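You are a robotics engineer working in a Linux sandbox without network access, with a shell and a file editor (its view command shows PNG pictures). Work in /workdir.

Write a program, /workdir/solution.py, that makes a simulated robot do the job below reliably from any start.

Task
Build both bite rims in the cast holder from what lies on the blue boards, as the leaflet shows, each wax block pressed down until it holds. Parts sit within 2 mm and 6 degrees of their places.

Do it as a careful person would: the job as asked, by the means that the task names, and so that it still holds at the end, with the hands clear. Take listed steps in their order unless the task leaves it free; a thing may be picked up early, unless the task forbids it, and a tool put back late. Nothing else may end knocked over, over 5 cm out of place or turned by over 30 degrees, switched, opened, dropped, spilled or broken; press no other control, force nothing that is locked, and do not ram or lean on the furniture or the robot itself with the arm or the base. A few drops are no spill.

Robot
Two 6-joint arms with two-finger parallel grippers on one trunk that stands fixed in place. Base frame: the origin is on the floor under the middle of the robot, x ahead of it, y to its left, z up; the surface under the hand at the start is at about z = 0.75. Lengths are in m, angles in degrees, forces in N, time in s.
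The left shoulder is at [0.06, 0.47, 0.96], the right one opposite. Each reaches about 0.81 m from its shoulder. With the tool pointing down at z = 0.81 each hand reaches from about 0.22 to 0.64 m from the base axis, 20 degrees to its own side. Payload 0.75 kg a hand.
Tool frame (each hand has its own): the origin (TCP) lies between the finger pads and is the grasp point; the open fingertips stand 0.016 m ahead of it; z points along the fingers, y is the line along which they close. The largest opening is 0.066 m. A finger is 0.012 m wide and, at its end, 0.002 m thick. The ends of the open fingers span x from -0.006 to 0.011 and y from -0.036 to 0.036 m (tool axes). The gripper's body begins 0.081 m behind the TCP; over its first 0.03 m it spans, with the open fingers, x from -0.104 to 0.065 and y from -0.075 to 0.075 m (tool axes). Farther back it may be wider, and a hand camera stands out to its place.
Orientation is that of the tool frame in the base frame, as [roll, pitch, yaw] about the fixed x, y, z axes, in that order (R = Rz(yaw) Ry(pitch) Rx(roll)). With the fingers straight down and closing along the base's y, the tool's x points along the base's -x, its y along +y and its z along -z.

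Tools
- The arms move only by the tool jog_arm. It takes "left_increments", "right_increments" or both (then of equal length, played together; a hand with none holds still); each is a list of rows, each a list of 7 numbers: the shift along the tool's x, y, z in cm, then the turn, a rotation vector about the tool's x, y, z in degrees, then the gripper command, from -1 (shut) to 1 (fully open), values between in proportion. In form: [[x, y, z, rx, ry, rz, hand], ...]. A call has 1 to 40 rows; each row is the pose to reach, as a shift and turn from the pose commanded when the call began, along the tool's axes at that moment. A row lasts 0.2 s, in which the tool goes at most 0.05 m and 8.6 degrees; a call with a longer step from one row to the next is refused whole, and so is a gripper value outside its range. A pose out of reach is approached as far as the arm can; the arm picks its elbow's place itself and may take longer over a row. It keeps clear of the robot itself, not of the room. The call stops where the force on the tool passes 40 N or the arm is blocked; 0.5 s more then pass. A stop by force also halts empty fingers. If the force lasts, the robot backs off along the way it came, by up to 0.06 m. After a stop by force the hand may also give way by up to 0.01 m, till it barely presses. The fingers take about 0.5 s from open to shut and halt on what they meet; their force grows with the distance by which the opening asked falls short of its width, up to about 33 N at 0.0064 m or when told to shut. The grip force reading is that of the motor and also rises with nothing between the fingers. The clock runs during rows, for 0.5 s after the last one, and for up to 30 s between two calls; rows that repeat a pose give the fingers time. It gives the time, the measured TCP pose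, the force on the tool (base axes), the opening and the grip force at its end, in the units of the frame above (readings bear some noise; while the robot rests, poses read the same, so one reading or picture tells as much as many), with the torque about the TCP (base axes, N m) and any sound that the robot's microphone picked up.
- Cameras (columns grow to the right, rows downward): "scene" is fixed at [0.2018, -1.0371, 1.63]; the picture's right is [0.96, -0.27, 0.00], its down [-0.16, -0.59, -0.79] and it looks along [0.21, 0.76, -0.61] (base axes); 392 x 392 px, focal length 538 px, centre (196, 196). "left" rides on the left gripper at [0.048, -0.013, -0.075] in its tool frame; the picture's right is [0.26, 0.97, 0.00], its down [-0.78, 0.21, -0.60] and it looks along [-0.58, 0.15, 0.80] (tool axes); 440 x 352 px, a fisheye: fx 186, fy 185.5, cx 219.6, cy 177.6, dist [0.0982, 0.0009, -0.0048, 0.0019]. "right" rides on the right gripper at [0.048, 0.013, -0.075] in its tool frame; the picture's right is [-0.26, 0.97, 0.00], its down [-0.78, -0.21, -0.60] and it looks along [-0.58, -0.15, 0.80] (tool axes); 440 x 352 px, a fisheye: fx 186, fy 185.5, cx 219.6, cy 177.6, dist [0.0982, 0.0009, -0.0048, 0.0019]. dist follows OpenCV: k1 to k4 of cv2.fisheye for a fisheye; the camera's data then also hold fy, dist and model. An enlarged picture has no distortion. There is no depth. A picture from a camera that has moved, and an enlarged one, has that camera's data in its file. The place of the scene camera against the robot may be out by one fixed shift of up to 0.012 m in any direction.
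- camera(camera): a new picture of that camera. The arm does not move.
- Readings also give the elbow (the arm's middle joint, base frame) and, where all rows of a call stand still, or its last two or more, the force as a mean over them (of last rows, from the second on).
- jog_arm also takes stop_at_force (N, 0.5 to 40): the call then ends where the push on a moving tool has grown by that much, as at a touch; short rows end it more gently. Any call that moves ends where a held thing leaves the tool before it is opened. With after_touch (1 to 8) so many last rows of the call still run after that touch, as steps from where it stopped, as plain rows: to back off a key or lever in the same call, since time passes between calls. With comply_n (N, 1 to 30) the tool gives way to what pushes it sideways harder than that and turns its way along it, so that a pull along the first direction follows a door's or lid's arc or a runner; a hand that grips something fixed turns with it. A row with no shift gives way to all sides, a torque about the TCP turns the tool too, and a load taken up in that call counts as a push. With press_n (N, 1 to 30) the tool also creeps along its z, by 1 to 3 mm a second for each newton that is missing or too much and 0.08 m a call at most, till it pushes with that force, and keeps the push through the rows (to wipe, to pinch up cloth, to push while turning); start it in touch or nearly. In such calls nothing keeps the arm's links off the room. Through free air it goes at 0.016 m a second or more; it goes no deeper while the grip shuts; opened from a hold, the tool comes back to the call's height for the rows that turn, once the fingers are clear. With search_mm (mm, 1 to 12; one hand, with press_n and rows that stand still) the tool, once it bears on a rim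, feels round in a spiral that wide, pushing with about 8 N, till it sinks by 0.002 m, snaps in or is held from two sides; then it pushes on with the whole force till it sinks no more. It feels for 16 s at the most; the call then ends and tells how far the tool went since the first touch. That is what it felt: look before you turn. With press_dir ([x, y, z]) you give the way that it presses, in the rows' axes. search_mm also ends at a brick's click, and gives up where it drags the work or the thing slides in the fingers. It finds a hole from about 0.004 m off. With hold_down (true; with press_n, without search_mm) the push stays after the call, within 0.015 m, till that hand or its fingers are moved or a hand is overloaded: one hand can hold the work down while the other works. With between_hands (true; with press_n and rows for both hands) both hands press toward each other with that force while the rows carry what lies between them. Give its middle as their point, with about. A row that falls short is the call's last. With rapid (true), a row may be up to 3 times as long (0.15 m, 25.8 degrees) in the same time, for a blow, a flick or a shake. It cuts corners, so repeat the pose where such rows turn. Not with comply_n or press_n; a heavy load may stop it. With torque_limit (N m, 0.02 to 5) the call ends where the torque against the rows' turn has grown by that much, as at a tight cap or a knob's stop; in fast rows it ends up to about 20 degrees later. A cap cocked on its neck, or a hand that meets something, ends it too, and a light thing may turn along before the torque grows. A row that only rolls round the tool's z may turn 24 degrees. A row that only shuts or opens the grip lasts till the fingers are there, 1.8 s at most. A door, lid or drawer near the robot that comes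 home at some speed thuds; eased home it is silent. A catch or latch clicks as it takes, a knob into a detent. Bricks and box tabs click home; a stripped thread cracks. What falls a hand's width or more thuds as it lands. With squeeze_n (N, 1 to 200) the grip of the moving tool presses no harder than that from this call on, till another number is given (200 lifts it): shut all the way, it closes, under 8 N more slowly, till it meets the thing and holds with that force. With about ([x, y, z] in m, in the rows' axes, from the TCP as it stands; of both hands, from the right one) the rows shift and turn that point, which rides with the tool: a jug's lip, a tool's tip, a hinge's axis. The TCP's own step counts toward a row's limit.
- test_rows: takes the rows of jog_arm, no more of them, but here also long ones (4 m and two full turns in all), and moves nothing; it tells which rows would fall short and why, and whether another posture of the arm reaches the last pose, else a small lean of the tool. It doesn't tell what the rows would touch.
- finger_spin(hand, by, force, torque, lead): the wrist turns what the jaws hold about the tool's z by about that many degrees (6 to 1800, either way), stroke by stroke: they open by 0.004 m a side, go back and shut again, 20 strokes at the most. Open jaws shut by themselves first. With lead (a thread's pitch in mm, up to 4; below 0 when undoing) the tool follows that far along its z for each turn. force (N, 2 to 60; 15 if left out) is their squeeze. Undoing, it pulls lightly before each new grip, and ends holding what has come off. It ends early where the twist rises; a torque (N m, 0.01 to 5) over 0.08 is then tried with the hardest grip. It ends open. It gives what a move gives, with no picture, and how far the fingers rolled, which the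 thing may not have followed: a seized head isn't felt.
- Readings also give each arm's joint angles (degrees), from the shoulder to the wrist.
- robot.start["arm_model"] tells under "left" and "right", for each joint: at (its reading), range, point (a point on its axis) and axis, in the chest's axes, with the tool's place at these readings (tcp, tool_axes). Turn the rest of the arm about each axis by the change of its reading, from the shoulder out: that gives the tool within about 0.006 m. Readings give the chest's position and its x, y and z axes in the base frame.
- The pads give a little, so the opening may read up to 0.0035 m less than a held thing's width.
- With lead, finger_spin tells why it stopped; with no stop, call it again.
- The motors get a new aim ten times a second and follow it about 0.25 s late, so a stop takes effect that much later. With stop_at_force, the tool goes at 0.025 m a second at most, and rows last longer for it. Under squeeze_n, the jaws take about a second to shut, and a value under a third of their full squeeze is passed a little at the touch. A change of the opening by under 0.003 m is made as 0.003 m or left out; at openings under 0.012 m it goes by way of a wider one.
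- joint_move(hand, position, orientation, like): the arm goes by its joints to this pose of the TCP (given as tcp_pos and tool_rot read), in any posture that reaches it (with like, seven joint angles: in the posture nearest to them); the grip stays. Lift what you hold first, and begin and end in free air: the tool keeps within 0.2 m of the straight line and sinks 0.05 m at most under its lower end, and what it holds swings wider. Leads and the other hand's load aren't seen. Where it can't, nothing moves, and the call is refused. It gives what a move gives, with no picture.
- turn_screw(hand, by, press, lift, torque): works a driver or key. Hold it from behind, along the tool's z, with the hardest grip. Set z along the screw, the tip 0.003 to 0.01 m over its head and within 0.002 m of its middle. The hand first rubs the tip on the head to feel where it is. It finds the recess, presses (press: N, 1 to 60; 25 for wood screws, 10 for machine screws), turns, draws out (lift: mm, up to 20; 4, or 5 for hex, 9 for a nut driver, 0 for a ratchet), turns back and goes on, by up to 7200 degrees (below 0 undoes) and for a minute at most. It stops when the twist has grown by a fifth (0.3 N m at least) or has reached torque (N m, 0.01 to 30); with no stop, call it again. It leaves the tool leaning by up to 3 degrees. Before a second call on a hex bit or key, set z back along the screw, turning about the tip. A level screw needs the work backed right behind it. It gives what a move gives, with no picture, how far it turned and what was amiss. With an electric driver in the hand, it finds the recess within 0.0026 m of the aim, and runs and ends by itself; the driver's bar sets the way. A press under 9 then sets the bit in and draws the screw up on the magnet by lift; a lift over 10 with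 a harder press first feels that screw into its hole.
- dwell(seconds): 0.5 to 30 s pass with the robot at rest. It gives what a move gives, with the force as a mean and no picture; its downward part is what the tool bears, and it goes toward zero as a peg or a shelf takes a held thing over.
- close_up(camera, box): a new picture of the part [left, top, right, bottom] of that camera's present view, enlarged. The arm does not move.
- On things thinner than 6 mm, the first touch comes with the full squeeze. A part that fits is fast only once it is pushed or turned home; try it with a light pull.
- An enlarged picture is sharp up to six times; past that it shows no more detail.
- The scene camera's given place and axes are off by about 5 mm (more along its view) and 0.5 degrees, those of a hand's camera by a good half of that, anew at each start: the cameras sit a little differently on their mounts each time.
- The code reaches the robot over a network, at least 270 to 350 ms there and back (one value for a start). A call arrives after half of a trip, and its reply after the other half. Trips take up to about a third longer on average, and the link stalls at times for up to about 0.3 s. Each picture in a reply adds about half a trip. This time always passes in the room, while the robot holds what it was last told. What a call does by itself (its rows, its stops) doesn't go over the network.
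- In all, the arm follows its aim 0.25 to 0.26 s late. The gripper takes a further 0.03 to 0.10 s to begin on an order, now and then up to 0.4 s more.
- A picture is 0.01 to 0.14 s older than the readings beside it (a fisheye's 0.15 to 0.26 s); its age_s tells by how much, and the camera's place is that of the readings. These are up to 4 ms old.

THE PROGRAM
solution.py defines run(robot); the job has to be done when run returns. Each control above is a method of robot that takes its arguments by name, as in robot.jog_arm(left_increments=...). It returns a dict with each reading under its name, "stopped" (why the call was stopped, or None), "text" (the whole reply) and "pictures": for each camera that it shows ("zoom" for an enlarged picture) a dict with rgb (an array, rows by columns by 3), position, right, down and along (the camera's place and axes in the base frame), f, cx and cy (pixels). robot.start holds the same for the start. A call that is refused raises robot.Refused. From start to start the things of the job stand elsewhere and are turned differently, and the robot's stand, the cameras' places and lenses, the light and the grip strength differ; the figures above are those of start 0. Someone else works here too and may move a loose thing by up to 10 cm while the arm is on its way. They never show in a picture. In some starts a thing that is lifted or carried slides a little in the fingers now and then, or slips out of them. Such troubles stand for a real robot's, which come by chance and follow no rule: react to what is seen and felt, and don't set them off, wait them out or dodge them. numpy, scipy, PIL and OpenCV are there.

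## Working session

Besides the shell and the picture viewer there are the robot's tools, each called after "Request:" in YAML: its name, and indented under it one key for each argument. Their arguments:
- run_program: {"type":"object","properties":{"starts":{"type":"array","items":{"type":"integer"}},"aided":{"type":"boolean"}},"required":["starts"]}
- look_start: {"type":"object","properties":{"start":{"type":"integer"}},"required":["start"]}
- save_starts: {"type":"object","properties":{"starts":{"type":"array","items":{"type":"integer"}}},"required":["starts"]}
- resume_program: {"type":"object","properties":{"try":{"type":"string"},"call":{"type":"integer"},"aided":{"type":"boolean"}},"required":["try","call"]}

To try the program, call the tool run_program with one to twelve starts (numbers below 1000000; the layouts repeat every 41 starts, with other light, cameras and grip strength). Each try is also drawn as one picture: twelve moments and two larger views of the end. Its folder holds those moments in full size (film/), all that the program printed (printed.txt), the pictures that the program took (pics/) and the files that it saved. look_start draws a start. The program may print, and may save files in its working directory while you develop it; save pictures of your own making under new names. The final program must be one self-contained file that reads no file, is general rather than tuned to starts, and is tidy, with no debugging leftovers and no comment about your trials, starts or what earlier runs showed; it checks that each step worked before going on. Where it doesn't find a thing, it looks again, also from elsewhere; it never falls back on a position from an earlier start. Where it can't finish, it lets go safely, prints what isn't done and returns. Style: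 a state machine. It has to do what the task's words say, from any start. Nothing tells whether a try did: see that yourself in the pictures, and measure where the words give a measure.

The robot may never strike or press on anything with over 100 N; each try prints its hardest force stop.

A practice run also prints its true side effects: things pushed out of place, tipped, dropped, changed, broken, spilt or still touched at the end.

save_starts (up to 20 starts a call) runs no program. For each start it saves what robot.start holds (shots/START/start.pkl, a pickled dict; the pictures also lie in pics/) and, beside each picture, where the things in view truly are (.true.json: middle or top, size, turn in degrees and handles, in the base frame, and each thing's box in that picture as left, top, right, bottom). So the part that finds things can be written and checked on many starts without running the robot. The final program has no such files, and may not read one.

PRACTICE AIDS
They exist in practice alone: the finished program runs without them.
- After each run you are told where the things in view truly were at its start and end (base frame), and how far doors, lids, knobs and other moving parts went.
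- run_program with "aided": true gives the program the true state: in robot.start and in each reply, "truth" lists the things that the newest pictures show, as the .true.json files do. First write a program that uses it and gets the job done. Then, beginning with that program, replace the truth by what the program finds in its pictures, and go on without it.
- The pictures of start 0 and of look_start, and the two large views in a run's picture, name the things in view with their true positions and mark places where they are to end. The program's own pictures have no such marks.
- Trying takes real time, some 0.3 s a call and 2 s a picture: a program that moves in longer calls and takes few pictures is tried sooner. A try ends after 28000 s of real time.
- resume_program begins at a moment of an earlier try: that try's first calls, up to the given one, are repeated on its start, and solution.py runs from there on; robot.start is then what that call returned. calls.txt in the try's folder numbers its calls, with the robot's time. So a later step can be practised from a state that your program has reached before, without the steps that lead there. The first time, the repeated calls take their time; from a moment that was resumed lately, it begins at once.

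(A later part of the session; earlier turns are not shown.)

Request:
run_program:
  starts: [0,1,2,3,4,5,7,8,10,12,14,16]
  aided: true

```text
start 0: the program ran to its end; ended at 222 s after 118 calls; force stops 0; side effects: none; picture: runs/011_start0/film.png
truly, at the start (base frame, m): twin cast holder middle [0.395, -0.041, 0.758], turned 169.0 degrees; mint upper jaw cast middle [0.518, 0.297, 0.766], turned 4.0 degrees; upper baseplate middle [0.404, 0.167, 0.763], turned 33.0 degrees; yellow lower jaw cast middle [0.458, -0.357, 0.774], turned 17.0 degrees; lower baseplate middle [0.329, -0.312, 0.763], turned -84.0 degrees; curved wax block middle [0.545, -0.027, 0.756], turned -147.0 degrees; straight red wax block middle [0.513, 0.185, 0.764], turned -16.0 degrees; straight red wax block middle [0.516, -0.102, 0.756], turned -15.0 degrees; straight pink wax block middle [0.648, -0.227, 0.756], turned -6.0 degrees; straight pink wax block middle [0.382, -0.33, 0.764], turned 44.0 degrees; right bite rim board middle [0.412, -0.271, 0.754], turned -93.0 degrees; left bite rim board middle [0.421, 0.174, 0.754], turned -86.0 degrees; yellow note middle [0.742, -0.432, 1.027], turned -90.0 degrees; white plastic dish middle [0.755, -0.414, 1.067], turned -90.0 degrees; brass flame snuffer middle [0.577, 0.092, 0.756], turned -100.0 degrees; black phone middle [0.763, -0.28, 0.829], turned -46.0 degrees
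truly, at the end (base frame, m): twin cast holder middle [0.395, -0.041, 0.758], turned 169.0 degrees; mint upper jaw cast middle [0.518, 0.297, 0.766], turned 4.0 degrees; upper baseplate middle [0.404, 0.167, 0.763], turned 33.0 degrees; yellow lower jaw cast middle [0.458, -0.357, 0.774], turned 17.0 degrees; lower baseplate middle [0.329, -0.312, 0.763], turned -84.0 degrees; curved wax block middle [0.545, -0.027, 0.756], turned -147.0 degrees; straight red wax block middle [0.513, 0.185, 0.764], turned -16.0 degrees; straight red wax block middle [0.516, -0.102, 0.756], turned -15.0 degrees; straight pink wax block middle [0.648, -0.227, 0.756], turned -6.0 degrees; straight pink wax block middle [0.382, -0.33, 0.764], turned 44.0 degrees; right bite rim board middle [0.412, -0.271, 0.754], turned -93.0 degrees; left bite rim board middle [0.421, 0.174, 0.754], turned -86.0 degrees; mint cast with wax rim middle [0.632, -0.638, 0.766], turned -88.0 degrees; yellow note middle [0.742, -0.432, 1.027], turned -90.0 degrees; green mixing bowl middle [0.63, 0.26, 0.788], turned -90.0 degrees; beige note middle [0.743, -0.547, 1.012], turned -90.0 degrees
truly, parts that move: kitchen scale tare button slides from 0 (shut) to 2 (open) mm: -0 at the start, -0 to -0 on the way, -0 at the end; articulator upper arm turns from 0 (shut) to 115 (open) degrees: -0 at the start, -0 to -0 on the way, -0 at the end; top bench drawer unit drawer slides from 0 (shut) to 495 (open) mm: 0 at the start, 0 to 0 on the way, 0 at the end; tooth case lid turns from 0 (shut) to 150 (open) degrees: -0 at the start, -0 to -0 on the way, -0 at the end
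left [(0.7, [-0.1, 0.3, -1.1], 2), (2.4, [0.4, 0.0, 1.4], 7), (2.0, [0.2, 0.3, -0.1], 3), (3.7, [-0.4, -0.1, -0.4], 4)]
right [(1.4, [0.2, 0.2, -0.6], 2), (3.7, [0.3, 0.1, -0.1], 7), (2.1, [0.1, 0.2, 0.3], 2), (2.4, [0.4, -0.0, -0.2], 2)]
calls 119 cpu 2

start 1: the program ran to its end; ended at 252 s after 133 calls; force stops 0; side effects: none; picture: runs/011_start1/film.png
truly, at the start (base frame, m): twin cast holder middle [0.524, 0.006, 0.758], turned 148.0 degrees; mint upper jaw cast middle [0.362, 0.286, 0.769], turned 99.0 degrees; upper baseplate middle [0.362, 0.404, 0.755], turned 12.0 degrees; yellow lower jaw cast middle [0.369, -0.26, 0.774], turned 21.0 degrees; lower baseplate middle [0.487, -0.303, 0.763], turned -118.0 degrees; curved wax block middle [0.475, 0.155, 0.762], turned 41.0 degrees; straight red wax block middle [0.445, 0.402, 0.756], turned 80.0 degrees; straight red wax block middle [0.31, 0.006, 0.756], turned 178.0 degrees; straight pink wax block middle [0.495, -0.105, 0.756], turned -80.0 degrees; straight pink wax block middle [0.374, 0.126, 0.756], turned 68.0 degrees; right bite rim board middle [0.409, -0.238, 0.754], turned -91.0 degrees; left bite rim board middle [0.406, 0.257, 0.754], turned -88.0 degrees; brass flame snuffer middle [0.577, 0.192, 0.756], turned -100.0 degrees
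truly, at the end (base frame, m): twin cast holder middle [0.524, 0.006, 0.758], turned 148.0 degrees; upper baseplate middle [0.362, 0.404, 0.755], turned 12.0 degrees; yellow lower jaw cast middle [0.369, -0.26, 0.774], turned 21.0 degrees; lower baseplate middle [0.487, -0.303, 0.763], turned -118.0 degrees; curved wax block middle [0.475, 0.155, 0.762], turned 41.0 degrees; straight red wax block middle [0.445, 0.402, 0.756], turned 80.0 degrees; straight red wax block middle [0.31, 0.006, 0.756], turned 178.0 degrees; straight pink wax block middle [0.495, -0.105, 0.756], turned -80.0 degrees; straight pink wax block middle [0.374, 0.126, 0.756], turned 68.0 degrees; left bite rim board middle [0.406, 0.257, 0.754], turned -88.0 degrees; right bite rim board middle [0.409, -0.238, 0.754], turned -91.0 degrees; kitchen scale tare button middle [0.594, 0.475, 0.769], slid to -0.0 (shut 0.0, open 0.002); green mixing bowl middle [0.63, 0.36, 0.788], turned -90.0 degrees; mint cast with wax rim middle [0.633, -0.537, 0.766], turned -88.0 degrees; cream note middle [0.735, -0.528, 1.012], turned -90.0 degrees; beige note middle [0.743, -0.447, 1.012], turned -90.0 degrees
truly, parts that move: kitchen scale tare button slides from 0 (shut) to 2 (open) mm: -0 at the start, -0 to -0 on the way, -0 at the end; top bench drawer unit drawer slides from 0 (shut) to 495 (open) mm: 0 at the start, 0 to 0 on the way, 0 at the end; articulator upper arm turns from 0 (shut) to 115 (open) degrees: -0 at the start, -0 to -0 on the way, -0 at the end
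no calib view left -70
left [(2.6, [-0.1, -0.0, -0.3], 6), (2.5, [-0.2, -0.6, 2.1], 7), (2.7, [0.7, 0.7, -0.1], 7), (1.6, [0.2, -0.3, -0.1], 6)]
no calib view right 70
right [(1.6, [0.2, -0.0, -0.2], 2), (2.4, [1.1, -0.3, 0.0], 7), (3.9, [-0.1, -0.1, 0.4], 7), (2.8, [0.7, 0.0, -0.1], 7)]
calls 134 cpu 2

start 2: the program ran to its end; ended at 244 s after 130 calls; force stops 0; side effects: none; picture: runs/011_start2/film.png
truly, at the start (base frame, m): twin cast holder middle [0.406, 0.12, 0.758], turned -63.0 degrees; mint upper jaw cast middle [0.298, 0.507, 0.765], turned 153.0 degrees; upper baseplate middle [0.382, 0.377, 0.763], turned 89.0 degrees; yellow lower jaw cast middle [0.279, 0.186, 0.766], turned -89.0 degrees; lower baseplate middle [0.348, -0.083, 0.763], turned -31.0 degrees; curved wax block middle [0.282, 0.302, 0.764], turned -25.0 degrees; straight red wax block middle [0.419, 0.445, 0.764], turned -69.0 degrees; straight red wax block middle [0.482, 0.363, 0.756], turned -157.0 degrees; straight pink wax block middle [0.38, -0.234, 0.755], turned 93.0 degrees; straight pink wax block middle [0.474, -0.171, 0.764], turned 58.0 degrees; right bite rim board middle [0.434, -0.124, 0.754], turned -93.0 degrees; brass flame snuffer middle [0.527, 0.292, 0.756], turned -100.0 degrees; left bite rim board middle [0.348, 0.375, 0.754], turned -91.0 degrees; plaster mixing spatula middle [0.633, 0.341, 0.755], turned -28.0 degrees; green mixing bowl middle [0.58, 0.46, 0.788], turned -90.0 degrees; kitchen scale tare button middle [0.544, 0.575, 0.769], slid to -0.0 (shut 0.0, open 0.002)
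truly, at the end (base frame, m): twin cast holder middle [0.406, 0.12, 0.758], turned -63.0 degrees; mint upper jaw cast middle [0.298, 0.507, 0.765], turned 153.0 degrees; upper baseplate middle [0.382, 0.377, 0.763], turned 89.0 degrees; yellow lower jaw cast middle [0.279, 0.186, 0.766], turned -89.0 degrees; lower baseplate middle [0.348, -0.083, 0.763], turned -31.0 degrees; curved wax block middle [0.282, 0.302, 0.764], turned -25.0 degrees; straight red wax block middle [0.419, 0.445, 0.764], turned -69.0 degrees; straight red wax block middle [0.482, 0.363, 0.756], turned -157.0 degrees; straight pink wax block middle [0.38, -0.234, 0.755], turned 93.0 degrees; straight pink wax block middle [0.474, -0.171, 0.764], turned 58.0 degrees; left bite rim board middle [0.348, 0.375, 0.754], turned -91.0 degrees; kitchen scale tare button middle [0.544, 0.575, 0.769], slid to -0.0 (shut 0.0, open 0.002); green mixing bowl middle [0.58, 0.46, 0.788], turned -90.0 degrees; mint cast with wax rim middle [0.583, -0.438, 0.766], turned -88.0 degrees; brass flame snuffer middle [0.527, 0.292, 0.756], turned -100.0 degrees; steel wax spatula middle [0.577, -0.576, 0.754], turned 94.0 degrees
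truly, parts that move: kitchen scale tare button slides from 0 (shut) to 2 (open) mm: -0 at the start, -0 to -0 on the way, -0 at the end; articulator upper arm turns from 0 (shut) to 115 (open) degrees: -0 at the start, -0 to -0 on the way, -0 at the end; tooth case lid turns from 0 (shut) to 150 (open) degrees: -0 at the start, -0 to -0 on the way, -0 at the end
left [(2.2, [1.1, -1.1, 1.0], 7), (1.5, [0.4, 0.2, 0.3], 4), (0.8, [-0.1, 0.3, -0.0], 4), (2.7, [-0.0, -0.1, 0.7], 3)]
right [(2.6, [0.4, 0.2, -0.6], 2), (3.2, [-0.5, 0.5, 0.5], 7), (2.0, [0.2, 1.0, -0.7], 7), (2.5, [0.2, 1.5, -0.9], 7)]
calls 131 cpu 2

start 3: the program ran to its end; ended at 241 s after 124 calls; force stops 0; side effects: none; picture: runs/011_start3/film.png
truly, at the start (base frame, m): twin cast holder middle [0.522, -0.046, 0.758], turned -93.0 degrees; mint upper jaw cast middle [0.496, 0.319, 0.767], turned 54.0 degrees; upper baseplate middle [0.373, 0.392, 0.755], turned 63.0 degrees; yellow lower jaw cast middle [0.55, -0.271, 0.766], turned -134.0 degrees; lower baseplate middle [0.36, -0.342, 0.763], turned -10.0 degrees; curved wax block middle [0.425, -0.024, 0.756], turned -166.0 degrees; straight red wax block middle [0.41, 0.036, 0.756], turned 162.0 degrees; straight red wax block middle [0.337, 0.034, 0.756], turned 115.0 degrees; straight pink wax block middle [0.415, -0.084, 0.756], turned 127.0 degrees; straight pink wax block middle [0.358, -0.067, 0.756], turned -9.0 degrees; left bite rim board middle [0.396, 0.211, 0.754], turned -91.0 degrees; right bite rim board middle [0.411, -0.272, 0.754], turned -90.0 degrees; brass flame snuffer middle [0.577, 0.142, 0.756], turned -100.0 degrees; plaster mixing spatula middle [0.683, 0.191, 0.755], turned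 -28.0 degrees; green mixing bowl middle [0.63, 0.31, 0.788], turned -90.0 degrees
truly, at the end (base frame, m): twin cast holder middle [0.522, -0.046, 0.758], turned -93.0 degrees; mint upper jaw cast middle [0.496, 0.319, 0.767], turned 54.0 degrees; upper baseplate middle [0.373, 0.392, 0.755], turned 63.0 degrees; yellow lower jaw cast middle [0.55, -0.271, 0.766], turned -134.0 degrees; lower baseplate middle [0.36, -0.342, 0.763], turned -10.0 degrees; curved wax block middle [0.425, -0.024, 0.756], turned -166.0 degrees; straight red wax block middle [0.41, 0.036, 0.756], turned 162.0 degrees; straight pink wax block middle [0.415, -0.084, 0.756], turned 127.0 degrees; straight pink wax block middle [0.358, -0.067, 0.756], turned -9.0 degrees; right bite rim board middle [0.411, -0.272, 0.754], turned -90.0 degrees; left bite rim board middle [0.396, 0.211, 0.754], turned -91.0 degrees; kitchen scale tare button middle [0.594, 0.425, 0.769], slid to -0.0 (shut 0.0, open 0.002); mint cast with wax rim middle [0.632, -0.588, 0.766], turned -88.0 degrees; green mixing bowl middle [0.63, 0.31, 0.788], turned -90.0 degrees; beige note middle [0.743, -0.497, 1.012], turned -90.0 degrees; kitchen scale middle [0.68, 0.48, 0.759], turned -90.0 degrees
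truly, parts that move: kitchen scale tare button slides from 0 (shut) to 2 (open) mm: -0 at the start, -0 to -0 on the way, -0 at the end; top bench drawer unit drawer slides from 0 (shut) to 495 (open) mm: 0 at the start, 0 to 0 on the way, 0 at the end; articulator upper arm turns from 0 (shut) to 115 (open) degrees: -0 at the start, -0 to -0 on the way, -0 at the end; tooth case lid turns from 0 (shut) to 150 (open) degrees: -0 at the start, -0 to -0 on the way, -0 at the end
no calib view left -70
left [(1.1, [-0.6, 0.9, -0.5], 7), (4.1, [0.3, 0.3, -0.1], 4), (1.9, [0.2, -0.3, -0.4], 5), (2.7, [0.5, -1.3, 3.1], 7)]
no calib view right 70
right [(1.4, [0.2, 0.3, -0.5], 3), (3.4, [0.0, 0.2, -0.6], 3), (2.4, [0.4, -0.6, 1.2], 7), (2.2, [0.1, -0.1, -1.2], 5)]
calls 125 cpu 2

start 4: the program ran to its end; ended at 242 s after 121 calls; force stops 0; side effects: none; picture: runs/011_start4/film.png
truly, at the start (base frame, m): twin cast holder middle [0.546, -0.086, 0.758], turned 1.0 degrees; mint upper jaw cast middle [0.423, 0.201, 0.769], turned 40.0 degrees; upper baseplate middle [0.442, 0.104, 0.763], turned -109.0 degrees; yellow lower jaw cast middle [0.49, -0.477, 0.766], turned 128.0 degrees; lower baseplate middle [0.551, -0.259, 0.755], turned -30.0 degrees; curved wax block middle [0.336, 0.314, 0.756], turned 150.0 degrees; straight red wax block middle [0.295, 0.26, 0.756], turned 59.0 degrees; straight red wax block middle [0.378, -0.047, 0.756], turned -5.0 degrees; straight pink wax block middle [0.368, -0.116, 0.756], turned 143.0 degrees; straight pink wax block middle [0.55, -0.323, 0.756], turned -29.0 degrees; left bite rim board middle [0.426, 0.149, 0.754], turned -94.0 degrees; right bite rim board middle [0.415, -0.3, 0.754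], turned -90.0 degrees; brass flame snuffer middle [0.577, 0.092, 0.756], turned -100.0 degrees; green mixing bowl middle [0.63, 0.26, 0.788], turned -90.0 degrees; plaster mixing spatula middle [0.683, 0.141, 0.755], turned -28.0 degrees
truly, at the end (base frame, m): twin cast holder middle [0.546, -0.086, 0.758], turned 1.0 degrees; mint upper jaw cast middle [0.423, 0.201, 0.769], turned 40.0 degrees; upper baseplate middle [0.442, 0.104, 0.763], turned -109.0 degrees; yellow lower jaw cast middle [0.49, -0.477, 0.766], turned 128.0 degrees; lower baseplate middle [0.551, -0.259, 0.755], turned -30.0 degrees; curved wax block middle [0.336, 0.314, 0.756], turned 150.0 degrees; straight red wax block middle [0.295, 0.26, 0.756], turned 59.0 degrees; straight red wax block middle [0.378, -0.047, 0.756], turned -5.0 degrees; straight pink wax block middle [0.368, -0.116, 0.756], turned 143.0 degrees; straight pink wax block middle [0.55, -0.323, 0.756], turned -29.0 degrees; right bite rim board middle [0.415, -0.3, 0.754], turned -90.0 degrees; left bite rim board middle [0.426, 0.149, 0.754], turned -94.0 degrees; mint cast with wax rim middle [0.632, -0.638, 0.766], turned -88.0 degrees; yellow note middle [0.742, -0.432, 1.027], turned -90.0 degrees; green mixing bowl middle [0.63, 0.26, 0.788], turned -90.0 degrees; beige note middle [0.743, -0.547, 1.012], turned -90.0 degrees
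truly, parts that move: kitchen scale tare button slides from 0 (shut) to 2 (open) mm: -0 at the start, -0 to -0 on the way, -0 at the end; articulator upper arm turns from 0 (shut) to 115 (open) degrees: -0 at the start, -0 to -0 on the way, -0 at the end; top bench drawer unit drawer slides from 0 (shut) to 495 (open) mm: 0 at the start, 0 to 0 on the way, 0 at the end; tooth case lid turns from 0 (shut) to 150 (open) degrees: -0 at the start, -0 to -0 on the way, -0 at the end
no calib view left -70
no calib view left 70
left [(2.4, [0.2, -0.9, 0.3], 7), (3.0, [0.3, -0.3, 0.2], 5), (3.4, [-0.0, -0.3, -0.9], 5), (2.4, [1.4, -0.2, 0.7], 7)]
no calib view right 70
right [(1.9, [0.2, -0.1, -0.6], 5), (2.9, [-0.2, -0.1, -0.1], 4), (3.5, [0.5, 0.0, -0.1], 4), (1.7, [0.0, 0.2, -0.3], 4)]
calls 122 cpu 1

start 5: the program ran to its end; ended at 230 s after 126 calls; force stops 0; side effects: none; picture: runs/011_start5/film.png
truly, at the start (base frame, m): twin cast holder middle [0.59, 0.075, 0.758], turned 84.0 degrees; mint upper jaw cast middle [0.53, 0.397, 0.768], turned 92.0 degrees; upper baseplate middle [0.546, 0.312, 0.763], turned -158.0 degrees; yellow lower jaw cast middle [0.551, -0.312, 0.766], turned 107.0 degrees; lower baseplate middle [0.434, -0.28, 0.759], turned -115.0 degrees; curved wax block middle [0.456, 0.04, 0.756], turned -90.0 degrees; straight red wax block middle [0.413, 0.189, 0.764], turned -148.0 degrees; straight red wax block middle [0.497, -0.005, 0.756], turned 149.0 degrees; straight pink wax block middle [0.345, -0.223, 0.756], turned 127.0 degrees; straight pink wax block middle [0.592, -0.216, 0.756], turned -172.0 degrees; right bite rim board middle [0.472, -0.157, 0.754], turned -88.0 degrees; left bite rim board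 middle [0.462, 0.286, 0.754], turned -88.0 degrees
truly, at the end (base frame, m): twin cast holder middle [0.59, 0.075, 0.758], turned 84.0 degrees; mint upper jaw cast middle [0.53, 0.397, 0.768], turned 92.0 degrees; upper baseplate middle [0.546, 0.312, 0.763], turned -158.0 degrees; yellow lower jaw cast middle [0.551, -0.312, 0.766], turned 107.0 degrees; lower baseplate middle [0.434, -0.28, 0.759], turned -115.0 degrees; curved wax block middle [0.456, 0.04, 0.756], turned -90.0 degrees; straight red wax block middle [0.413, 0.189, 0.764], turned -148.0 degrees; straight red wax block middle [0.497, -0.005, 0.756], turned 149.0 degrees; straight pink wax block middle [0.345, -0.223, 0.756], turned 127.0 degrees; straight pink wax block middle [0.592, -0.216, 0.756], turned -172.0 degrees; left bite rim board middle [0.462, 0.286, 0.754], turned -88.0 degrees; kitchen scale tare button middle [0.644, 0.525, 0.769], slid to -0.0 (shut 0.0, open 0.002); right bite rim board middle [0.472, -0.157, 0.754], turned -88.0 degrees; green mixing bowl middle [0.68, 0.41, 0.788], turned -90.0 degrees; mint cast with wax rim middle [0.682, -0.488, 0.766], turned -88.0 degrees
truly, parts that move: kitchen scale tare button slides from 0 (shut) to 2 (open) mm: -0 at the start, -0 to -0 on the way, -0 at the end; top bench drawer unit drawer slides from 0 (shut) to 495 (open) mm: 0 at the start, 0 to 0 on the way, 0 at the end; articulator upper arm turns from 0 (shut) to 115 (open) degrees: -0 at the start, -0 to -0 on the way, -0 at the end; tooth case lid turns from 0 (shut) to 150 (open) degrees: -0 at the start, -0 to -0 on the way, -0 at the end
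no calib view left -70
left [(2.1, [0.0, 0.3, -0.1], 3), (1.8, [-0.0, -0.5, 0.0], 4), (2.5, [0.7, -0.1, 0.0], 7), (2.7, [-0.1, -0.9, -0.7], 7)]
no calib view right -70
no calib view right 140
no calib view right 70
right [(3.9, [0.8, 0.1, -0.5], 7), (3.8, [-0.2, 0.5, 0.6], 7), (1.5, [0.7, 0.8, 0.7], 7), (3.6, [-0.7, 0.8, 0.2], 7)]
calls 127 cpu 2

start 7: the program ran to its end; ended at 240 s after 130 calls; force stops 0; side effects: none; picture: runs/011_start7/film.png
truly, at the start (base frame, m): twin cast holder middle [0.418, 0.129, 0.758], turned -43.0 degrees; mint upper jaw cast middle [0.305, 0.455, 0.769], turned -49.0 degrees; upper baseplate middle [0.248, 0.143, 0.755], turned -180.0 degrees; yellow lower jaw cast middle [0.276, 0.226, 0.771], turned -175.0 degrees; lower baseplate middle [0.455, -0.184, 0.755], turned 93.0 degrees; curved wax block middle [0.213, 0.374, 0.762], turned 80.0 degrees; straight red wax block middle [0.389, 0.505, 0.756], turned 101.0 degrees; straight red wax block middle [0.209, 0.263, 0.756], turned 151.0 degrees; straight pink wax block middle [0.389, -0.145, 0.764], turned 164.0 degrees; straight pink wax block middle [0.232, 0.053, 0.756], turned -50.0 degrees; right bite rim board middle [0.304, -0.112, 0.754], turned -90.0 degrees; left bite rim board middle [0.315, 0.35, 0.754], turned -90.0 degrees; yellow note middle [0.642, -0.232, 1.027], turned -90.0 degrees; brass flame snuffer middle [0.477, 0.292, 0.756], turned -100.0 degrees; black phone middle [0.663, -0.08, 0.829], turned -46.0 degrees; white plastic dish middle [0.655, -0.214, 1.067], turned -90.0 degrees
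truly, at the end (base frame, m): twin cast holder middle [0.418, 0.129, 0.758], turned -43.0 degrees; mint upper jaw cast middle [0.305, 0.455, 0.769], turned -49.0 degrees; upper baseplate middle [0.248, 0.143, 0.755], turned -180.0 degrees; yellow lower jaw cast middle [0.276, 0.226, 0.771], turned -175.0 degrees; lower baseplate middle [0.455, -0.184, 0.755], turned 93.0 degrees; curved wax block middle [0.213, 0.374, 0.762], turned 80.0 degrees; straight red wax block middle [0.389, 0.505, 0.756], turned 101.0 degrees; straight red wax block middle [0.209, 0.263, 0.756], turned 151.0 degrees; straight pink wax block middle [0.389, -0.145, 0.764], turned 164.0 degrees; straight pink wax block middle [0.232, 0.053, 0.756], turned -50.0 degrees; left bite rim board middle [0.315, 0.35, 0.754], turned -90.0 degrees; green mixing bowl middle [0.53, 0.46, 0.788], turned -90.0 degrees; kitchen scale tare button middle [0.494, 0.575, 0.769], slid to -0.0 (shut 0.0, open 0.002); mint cast with wax rim middle [0.533, -0.437, 0.766], turned -88.0 degrees; cream note middle [0.635, -0.428, 1.012], turned -90.0 degrees; brass flame snuffer middle [0.477, 0.292, 0.756], turned -100.0 degrees
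truly, parts that move: kitchen scale tare button slides from 0 (shut) to 2 (open) mm: -0 at the start, -0 to -0 on the way, -0 at the end; articulator upper arm turns from 0 (shut) to 115 (open) degrees: -0 at the start, -0 to -0 on the way, -0 at the end; tooth case lid turns from 0 (shut) to 150 (open) degrees: -0 at the start, -0 to -0 on the way, -0 at the end; tooth case lid turns from 0 (shut) to 150 (open) degrees: -0 at the start, -0 to -0 on the way, -0 at the end
left [(2.7, [-1.3, 0.3, -1.1], 7), (1.5, [0.1, -0.4, 0.2], 3), (1.3, [0.1, -0.3, 0.1], 5), (2.6, [-0.2, -0.1, -0.4], 2)]
right [(3.0, [0.1, 0.4, 0.5], 7), (4.0, [0.4, 0.2, -1.1], 3), (3.9, [1.0, 1.1, 1.1], 7), (2.9, [-0.1, -0.2, 0.9], 7)]
calls 131 cpu 2

start 8: the program ran to its end; ended at 231 s after 127 calls; force stops 0; side effects: none; picture: runs/011_start8/film.png
truly, at the start (base frame, m): twin cast holder middle [0.475, 0.018, 0.758], turned -76.0 degrees; mint upper jaw cast middle [0.519, 0.361, 0.767], turned -71.0 degrees; upper baseplate middle [0.456, 0.202, 0.763], turned -90.0 degrees; yellow lower jaw cast middle [0.646, -0.13, 0.766], turned -169.0 degrees; lower baseplate middle [0.499, -0.267, 0.763], turned 16.0 degrees; curved wax block middle [0.369, 0.413, 0.756], turned -166.0 degrees; straight red wax block middle [0.393, 0.296, 0.764], turned 89.0 degrees; straight red wax block middle [0.322, 0.031, 0.756], turned -149.0 degrees; straight pink wax block middle [0.373, 0.006, 0.756], turned 48.0 degrees; straight pink wax block middle [0.327, -0.063, 0.756], turned -45.0 degrees; left bite rim board middle [0.415, 0.25, 0.754], turned -90.0 degrees; brass flame snuffer middle [0.577, 0.192, 0.756], turned -100.0 degrees; green mixing bowl middle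 [0.63, 0.36, 0.788], turned -90.0 degrees; right bite rim board middle [0.414, -0.2, 0.754], turned -90.0 degrees; plaster mixing spatula middle [0.683, 0.241, 0.755], turned -28.0 degrees; top bench drawer unit drawer middle [0.549, 0.35, 0.636], slid to 0.0 (shut 0.0, open 0.495)
truly, at the end (base frame, m): twin cast holder middle [0.475, 0.018, 0.758], turned -76.0 degrees; mint upper jaw cast middle [0.519, 0.361, 0.767], turned -71.0 degrees; upper baseplate middle [0.456, 0.202, 0.763], turned -90.0 degrees; yellow lower jaw cast middle [0.646, -0.13, 0.766], turned -169.0 degrees; lower baseplate middle [0.499, -0.267, 0.763], turned 16.0 degrees; curved wax block middle [0.369, 0.413, 0.756], turned -166.0 degrees; straight red wax block middle [0.393, 0.296, 0.764], turned 89.0 degrees; straight red wax block middle [0.322, 0.031, 0.756], turned -149.0 degrees; straight pink wax block middle [0.373, 0.006, 0.756], turned 48.0 degrees; straight pink wax block middle [0.327, -0.063, 0.756], turned -45.0 degrees; left bite rim board middle [0.415, 0.25, 0.754], turned -90.0 degrees; right bite rim board middle [0.414, -0.2, 0.754], turned -90.0 degrees; green mixing bowl middle [0.63, 0.36, 0.788], turned -90.0 degrees; mint cast with wax rim middle [0.633, -0.537, 0.766], turned -88.0 degrees; cream note middle [0.735, -0.528, 1.012], turned -90.0 degrees; beige note middle [0.743, -0.447, 1.012], turned -90.0 degrees
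truly, parts that move: top bench drawer unit drawer slides from 0 (shut) to 495 (open) mm: 0 at the start, 0 to 0 on the way, 0 at the end; kitchen scale tare button slides from 0 (shut) to 2 (open) mm: -0 at the start, -0 to -0 on the way, -0 at the end; articulator upper arm turns from 0 (shut) to 115 (open) degrees: -0 at the start, -0 to -0 on the way, -0 at the end; tooth case lid turns from 0 (shut) to 150 (open) degrees: -0 at the start, -0 to -0 on the way, -0 at the end
left [(1.3, [-0.0, -0.8, -0.2], 7), (3.4, [1.0, -0.8, 1.8], 7), (1.1, [-0.3, -0.2, -0.1], 3), (3.2, [0.1, -0.3, -0.2], 2)]
right [(1.3, [-0.2, 0.1, 0.0], 6), (2.7, [-0.1, 0.1, 1.3], 3), (5.5, [0.3, -0.0, -0.3], 6), (1.3, [-0.1, 0.3, -0.6], 3)]
calls 128 cpu 2

start 10: the program ran to its end; ended at 246 s after 129 calls; force stops 0; side effects: none; picture: runs/011_start10/film.png
truly, at the start (base frame, m): twin cast holder middle [0.485, -0.013, 0.758], turned -84.0 degrees; mint upper jaw cast middle [0.436, 0.377, 0.761], turned -176.0 degrees; upper baseplate middle [0.368, 0.171, 0.763], turned 55.0 degrees; yellow lower jaw cast middle [0.644, -0.177, 0.766], turned -143.0 degrees; lower baseplate middle [0.344, -0.157, 0.763], turned 12.0 degrees; curved wax block middle [0.36, -0.044, 0.756], turned -154.0 degrees; straight red wax block middle [0.487, 0.258, 0.764], turned 26.0 degrees; straight red wax block middle [0.376, 0.015, 0.756], turned -93.0 degrees; straight pink wax block middle [0.342, 0.054, 0.756], turned 117.0 degrees; straight pink wax block middle [0.316, -0.357, 0.755], turned -122.0 degrees; left bite rim board middle [0.421, 0.204, 0.754], turned -91.0 degrees; brass flame snuffer middle [0.577, 0.142, 0.756], turned -100.0 degrees; right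 bite rim board middle [0.405, -0.247, 0.754], turned -90.0 degrees; green mixing bowl middle [0.63, 0.31, 0.788], turned -90.0 degrees; kitchen scale tare button middle [0.594, 0.425, 0.769], slid to -0.0 (shut 0.0, open 0.002); plaster mixing spatula middle [0.683, 0.191, 0.755], turned -28.0 degrees
truly, at the end (base frame, m): twin cast holder middle [0.485, -0.013, 0.758], turned -84.0 degrees; mint upper jaw cast middle [0.436, 0.377, 0.761], turned -176.0 degrees; yellow lower jaw cast middle [0.644, -0.177, 0.766], turned -143.0 degrees; lower baseplate middle [0.344, -0.157, 0.763], turned 12.0 degrees; curved wax block middle [0.36, -0.044, 0.756], turned -154.0 degrees; straight red wax block middle [0.487, 0.258, 0.764], turned 26.0 degrees; straight red wax block middle [0.376, 0.015, 0.756], turned -93.0 degrees; straight pink wax block middle [0.342, 0.054, 0.756], turned 117.0 degrees; straight pink wax block middle [0.316, -0.357, 0.755], turned -122.0 degrees; right bite rim board middle [0.405, -0.247, 0.754], turned -90.0 degrees; kitchen scale tare button middle [0.594, 0.425, 0.769], slid to -0.0 (shut 0.0, open 0.002); left bite rim board middle [0.421, 0.204, 0.754], turned -91.0 degrees; mint cast with wax rim middle [0.633, -0.587, 0.766], turned -88.0 degrees; green mixing bowl middle [0.63, 0.31, 0.788], turned -90.0 degrees; beige note middle [0.743, -0.497, 1.012], turned -90.0 degrees; kitchen scale middle [0.68, 0.48, 0.759], turned -90.0 degrees
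truly, parts that move: kitchen scale tare button slides from 0 (shut) to 2 (open) mm: -0 at the start, -0 to -0 on the way, -0 at the end; top bench drawer unit drawer slides from 0 (shut) to 495 (open) mm: 0 at the start, 0 to 0 on the way, 0 at the end; articulator upper arm turns from 0 (shut) to 115 (open) degrees: -0 at the start, -0 to -0 on the way, -0 at the end; tooth case lid turns from 0 (shut) to 150 (open) degrees: -0 at the start, -0 to -0 on the way, -0 at the end
left [(2.5, [0.2, -0.2, -0.3], 4), (5.5, [-0.2, -0.3, -0.4], 5), (1.4, [0.3, -0.9, -0.6], 7), (4.2, [1.4, -0.9, 1.5], 7)]
right [(2.9, [0.4, 0.1, -0.6], 3), (2.7, [-0.0, 0.0, 0.7], 2), (2.5, [-0.1, 0.2, 0.5], 4), (2.4, [0.1, -0.2, -1.5], 7)]
calls 130 cpu 2

start 12: the program ran to its end; ended at 254 s after 137 calls; force stops 0; side effects: none; picture: runs/011_start12/film.png
truly, at the start (base frame, m): twin cast holder middle [0.507, 0.027, 0.758], turned -88.0 degrees; mint upper jaw cast middle [0.494, 0.214, 0.769], turned 103.0 degrees; upper baseplate middle [0.352, 0.197, 0.763], turned 152.0 degrees; yellow lower jaw cast middle [0.379, -0.015, 0.766], turned -40.0 degrees; lower baseplate middle [0.422, -0.321, 0.759], turned -154.0 degrees; curved wax block middle [0.452, 0.426, 0.756], turned -39.0 degrees; straight red wax block middle [0.324, 0.102, 0.756], turned 2.0 degrees; straight red wax block middle [0.407, 0.08, 0.756], turned -19.0 degrees; straight pink wax block middle [0.366, -0.122, 0.756], turned 80.0 degrees; straight pink wax block middle [0.338, -0.218, 0.756], turned -147.0 degrees; left bite rim board middle [0.415, 0.25, 0.754], turned -90.0 degrees; right bite rim board middle [0.515, -0.215, 0.754], turned -101.0 degrees; brass flame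 snuffer middle [0.577, 0.192, 0.756], turned -100.0 degrees
truly, at the end (base frame, m): twin cast holder middle [0.507, 0.027, 0.758], turned -88.0 degrees; mint upper jaw cast middle [0.494, 0.214, 0.769], turned 103.0 degrees; upper baseplate middle [0.352, 0.197, 0.763], turned 152.0 degrees; yellow lower jaw cast middle [0.379, -0.015, 0.766], turned -40.0 degrees; lower baseplate middle [0.422, -0.321, 0.759], turned -154.0 degrees; curved wax block middle [0.452, 0.426, 0.756], turned -39.0 degrees; straight red wax block middle [0.324, 0.102, 0.756], turned 2.0 degrees; straight red wax block middle [0.407, 0.08, 0.756], turned -19.0 degrees; straight pink wax block middle [0.366, -0.122, 0.756], turned 80.0 degrees; straight pink wax block middle [0.338, -0.218, 0.756], turned -147.0 degrees; left bite rim board middle [0.415, 0.25, 0.754], turned -90.0 degrees; kitchen scale tare button middle [0.594, 0.475, 0.769], slid to -0.0 (shut 0.0, open 0.002); green mixing bowl middle [0.63, 0.36, 0.788], turned -90.0 degrees; mint cast with wax rim middle [0.632, -0.538, 0.766], turned -88.0 degrees; right bite rim board middle [0.515, -0.215, 0.754], turned -101.0 degrees; cream note middle [0.735, -0.528, 1.012], turned -90.0 degrees
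truly, parts that move: kitchen scale tare button slides from 0 (shut) to 2 (open) mm: -0 at the start, -0 to -0 on the way, -0 at the end; top bench drawer unit drawer slides from 0 (shut) to 495 (open) mm: 0 at the start, 0 to 0 on the way, 0 at the end; articulator upper arm turns from 0 (shut) to 115 (open) degrees: -0 at the start, -0 to -0 on the way, -0 at the end
left [(4.1, [0.2, -0.2, -0.8], 2), (1.9, [-0.1, -1.1, 0.0], 7), (2.5, [0.1, 0.3, -0.5], 6), (3.2, [1.4, -1.5, 2.8], 7)]
right [(1.2, [1.1, 1.2, 3.0], 7), (4.5, [0.8, 0.1, -0.0], 7), (2.9, [0.4, 0.0, 0.4], 4), (3.7, [0.2, -0.4, 0.0], 7)]
calls 138 cpu 2

start 14: the program ran to its end; ended at 236 s after 126 calls; force stops 0; side effects: none; picture: runs/011_start14/film.png
truly, at the start (base frame, m): twin cast holder middle [0.542, 0.06, 0.758], turned 155.0 degrees; mint upper jaw cast middle [0.497, 0.416, 0.769], turned 7.0 degrees; upper baseplate middle [0.464, 0.28, 0.763], turned 59.0 degrees; yellow lower jaw cast middle [0.404, -0.1, 0.774], turned -57.0 degrees; lower baseplate middle [0.545, -0.218, 0.763], turned 113.0 degrees; curved wax block middle [0.35, 0.012, 0.756], turned 59.0 degrees; straight red wax block middle [0.387, 0.313, 0.764], turned 169.0 degrees; straight red wax block middle [0.404, 0.072, 0.756], turned 122.0 degrees; straight pink wax block middle [0.331, -0.195, 0.756], turned -71.0 degrees; straight pink wax block middle [0.464, -0.316, 0.756], turned -43.0 degrees; left bite rim board middle [0.443, 0.323, 0.754], turned -90.0 degrees; brass flame snuffer middle [0.577, 0.242, 0.756], turned -100.0 degrees; right bite rim board middle [0.463, -0.146, 0.754], turned -92.0 degrees; plaster mixing spatula middle [0.683, 0.291, 0.755], turned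 -28.0 degrees; green mixing bowl middle [0.63, 0.41, 0.788], turned -90.0 degrees
truly, at the end (base frame, m): twin cast holder middle [0.542, 0.06, 0.758], turned 155.0 degrees; mint upper jaw cast middle [0.497, 0.416, 0.769], turned 7.0 degrees; upper baseplate middle [0.464, 0.28, 0.763], turned 59.0 degrees; yellow lower jaw cast middle [0.404, -0.1, 0.774], turned -57.0 degrees; lower baseplate middle [0.545, -0.218, 0.763], turned 113.0 degrees; curved wax block middle [0.35, 0.012, 0.756], turned 59.0 degrees; straight red wax block middle [0.387, 0.313, 0.764], turned 169.0 degrees; straight red wax block middle [0.404, 0.072, 0.756], turned 122.0 degrees; straight pink wax block middle [0.331, -0.195, 0.756], turned -71.0 degrees; straight pink wax block middle [0.464, -0.316, 0.756], turned -43.0 degrees; left bite rim board middle [0.443, 0.323, 0.754], turned -90.0 degrees; green mixing bowl middle [0.63, 0.41, 0.788], turned -90.0 degrees; mint cast with wax rim middle [0.633, -0.487, 0.766], turned -88.0 degrees; brass flame snuffer middle [0.577, 0.242, 0.756], turned -100.0 degrees; right bite rim board middle [0.463, -0.146, 0.754], turned -92.0 degrees; cream note middle [0.735, -0.478, 1.012], turned -90.0 degrees
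truly, parts that move: top bench drawer unit drawer slides from 0 (shut) to 495 (open) mm: 0 at the start, 0 to 0 on the way, 0 at the end; kitchen scale tare button slides from 0 (shut) to 2 (open) mm: -0 at the start, -0 to -0 on the way, -0 at the end; articulator upper arm turns from 0 (shut) to 115 (open) degrees: -0 at the start, -0 to -0 on the way, -0 at the end; tooth case lid turns from 0 (shut) to 150 (open) degrees: -0 at the start, -0 to -0 on the way, -0 at the end
no calib view left -70
left [(2.5, [-0.3, -0.2, -0.8], 2), (2.0, [0.5, 0.0, -1.2], 7), (2.5, [0.2, -0.9, 0.8], 7), (1.7, [0.3, -0.2, 0.1], 4)]
no calib view right 70
right [(2.7, [-0.4, -1.9, -2.3], 7), (4.8, [0.6, -1.3, -1.0], 7), (5.5, [-0.9, -0.7, -2.6], 7), (0.6, [0.3, 0.2, -0.6], 1)]
calls 127 cpu 2

start 16: the program ran to its end; ended at 241 s after 133 calls; force stops 0; side effects: none; picture: runs/011_start16/film.png
truly, at the start (base frame, m): twin cast holder middle [0.443, 0.008, 0.758], turned -77.0 degrees; mint upper jaw cast middle [0.385, 0.248, 0.769], turned -73.0 degrees; upper baseplate middle [0.379, 0.434, 0.755], turned 128.0 degrees; yellow lower jaw cast middle [0.301, -0.108, 0.77], turned 162.0 degrees; lower baseplate middle [0.485, -0.264, 0.759], turned -153.0 degrees; curved wax block middle [0.418, 0.153, 0.763], turned 59.0 degrees; straight red wax block middle [0.342, 0.153, 0.764], turned 25.0 degrees; straight red wax block middle [0.289, 0.239, 0.764], turned 94.0 degrees; straight pink wax block middle [0.276, 0.038, 0.756], turned -95.0 degrees; straight pink wax block middle [0.325, 0.007, 0.756], turned 28.0 degrees; green mixing bowl middle [0.58, 0.36, 0.788], turned -90.0 degrees; left bite rim board middle [0.365, 0.25, 0.754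], turned -90.0 degrees; brass flame snuffer middle [0.527, 0.192, 0.756], turned -100.0 degrees; kitchen scale tare button middle [0.544, 0.475, 0.769], slid to -0.0 (shut 0.0, open 0.002); right bite rim board middle [0.368, -0.24, 0.754], turned -91.0 degrees; plaster mixing spatula middle [0.633, 0.241, 0.755], turned -28.0 degrees
truly, at the end (base frame, m): twin cast holder middle [0.443, 0.008, 0.758], turned -77.0 degrees; mint upper jaw cast middle [0.385, 0.248, 0.769], turned -73.0 degrees; upper baseplate middle [0.379, 0.434, 0.755], turned 128.0 degrees; yellow lower jaw cast middle [0.301, -0.108, 0.77], turned 162.0 degrees; lower baseplate middle [0.485, -0.264, 0.759], turned -153.0 degrees; curved wax block middle [0.419, 0.153, 0.763], turned 54.0 degrees; straight red wax block middle [0.342, 0.153, 0.764], turned 25.0 degrees; straight red wax block middle [0.289, 0.239, 0.764], turned 94.0 degrees; straight pink wax block middle [0.276, 0.038, 0.756], turned -95.0 degrees; straight pink wax block middle [0.325, 0.007, 0.756], turned 28.0 degrees; left bite rim board middle [0.365, 0.25, 0.754], turned -90.0 degrees; right bite rim board middle [0.368, -0.24, 0.754], turned -91.0 degrees; green mixing bowl middle [0.58, 0.36, 0.788], turned -90.0 degrees; mint cast with wax rim middle [0.583, -0.537, 0.766], turned -88.0 degrees; cream note middle [0.685, -0.528, 1.012], turned -90.0 degrees; beige note middle [0.693, -0.447, 1.012], turned -90.0 degrees
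truly, parts that move: kitchen scale tare button slides from 0 (shut) to 2 (open) mm: -0 at the start, -0 to -0 on the way, -0 at the end; articulator upper arm turns from 0 (shut) to 115 (open) degrees: -0 at the start, -0 to -0 on the way, -0 at the end; tooth case lid turns from 0 (shut) to 150 (open) degrees: -0 at the start, -0 to -0 on the way, -0 at the end
left [(1.5, [0.8, -0.6, 0.2], 7), (3.4, [0.1, 0.2, 0.9], 7), (1.3, [-0.2, -0.1, -0.2], 5), (2.8, [-0.0, 0.3, 0.5], 7)]
right [(2.9, [-0.0, -0.0, 0.4], 5), (2.7, [-0.3, -0.0, -0.2], 2), (2.5, [1.3, 0.6, 1.5], 7), (2.0, [0.1, -0.4, -0.6], 3)]
calls 134 cpu 2
```

```bash
cd /workdir; ls; ls src dev runs; wc -l src/*.py dev/*.py
```

```text
dev
pics
runs
shots
solution.py
src
start0
view
dev:
camerr.py
camerr2.py
colour0.py
exp2.py
exp3.py
exp4.py
exp5.py
exp6.py
exp7.py
fake.py
fitfingers.py
fitholder.py
fitj.py
fitmodel.py
holderviews.pkl
hook.py
kin0.py
lib0.py
models_p.py
mont.py
params.json
plot.py
reach.py
tile.py
truth.py
vis.py

runs:
002_start1
003_start2
004_start2
005_start2
006_start16
006_start8
007_start0
007_start1
007_start3
008_start12
008_start14
008_start15
009_start0
009_start13
010_start13
011_start0
011_start1
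011_start10
011_start12
011_start14
011_start16
011_start2
011_start3
011_start4
011_start5
011_start7
011_start8

src:
0_head.py
a_geometry.py
b_mesh.py
c_parts.py
d_picture.py
e_fit.py
f_arm.py
    7 src/0_head.py
   69 src/a_geometry.py
   66 src/b_mesh.py
  102 src/c_parts.py
   32 src/d_picture.py
  144 src/e_fit.py
  230 src/f_arm.py
    6 dev/camerr.py
   19 dev/camerr2.py
    7 dev/colour0.py
   19 dev/exp2.py
   17 dev/exp3.py
   42 dev/exp4.py
   28 dev/exp5.py
   16 dev/exp6.py
   20 dev/exp7.py
   29 dev/fake.py
   34 dev/fitfingers.py
   25 dev/fitholder.py
   32 dev/fitj.py
   51 dev/fitmodel.py
   22 dev/hook.py
   22 dev/kin0.py
   90 dev/lib0.py
   73 dev/models_p.py
   10 dev/mont.py
   21 dev/plot.py
   17 dev/reach.py
   16 dev/tile.py
    8 dev/truth.py
   21 dev/vis.py
 1295 total
```

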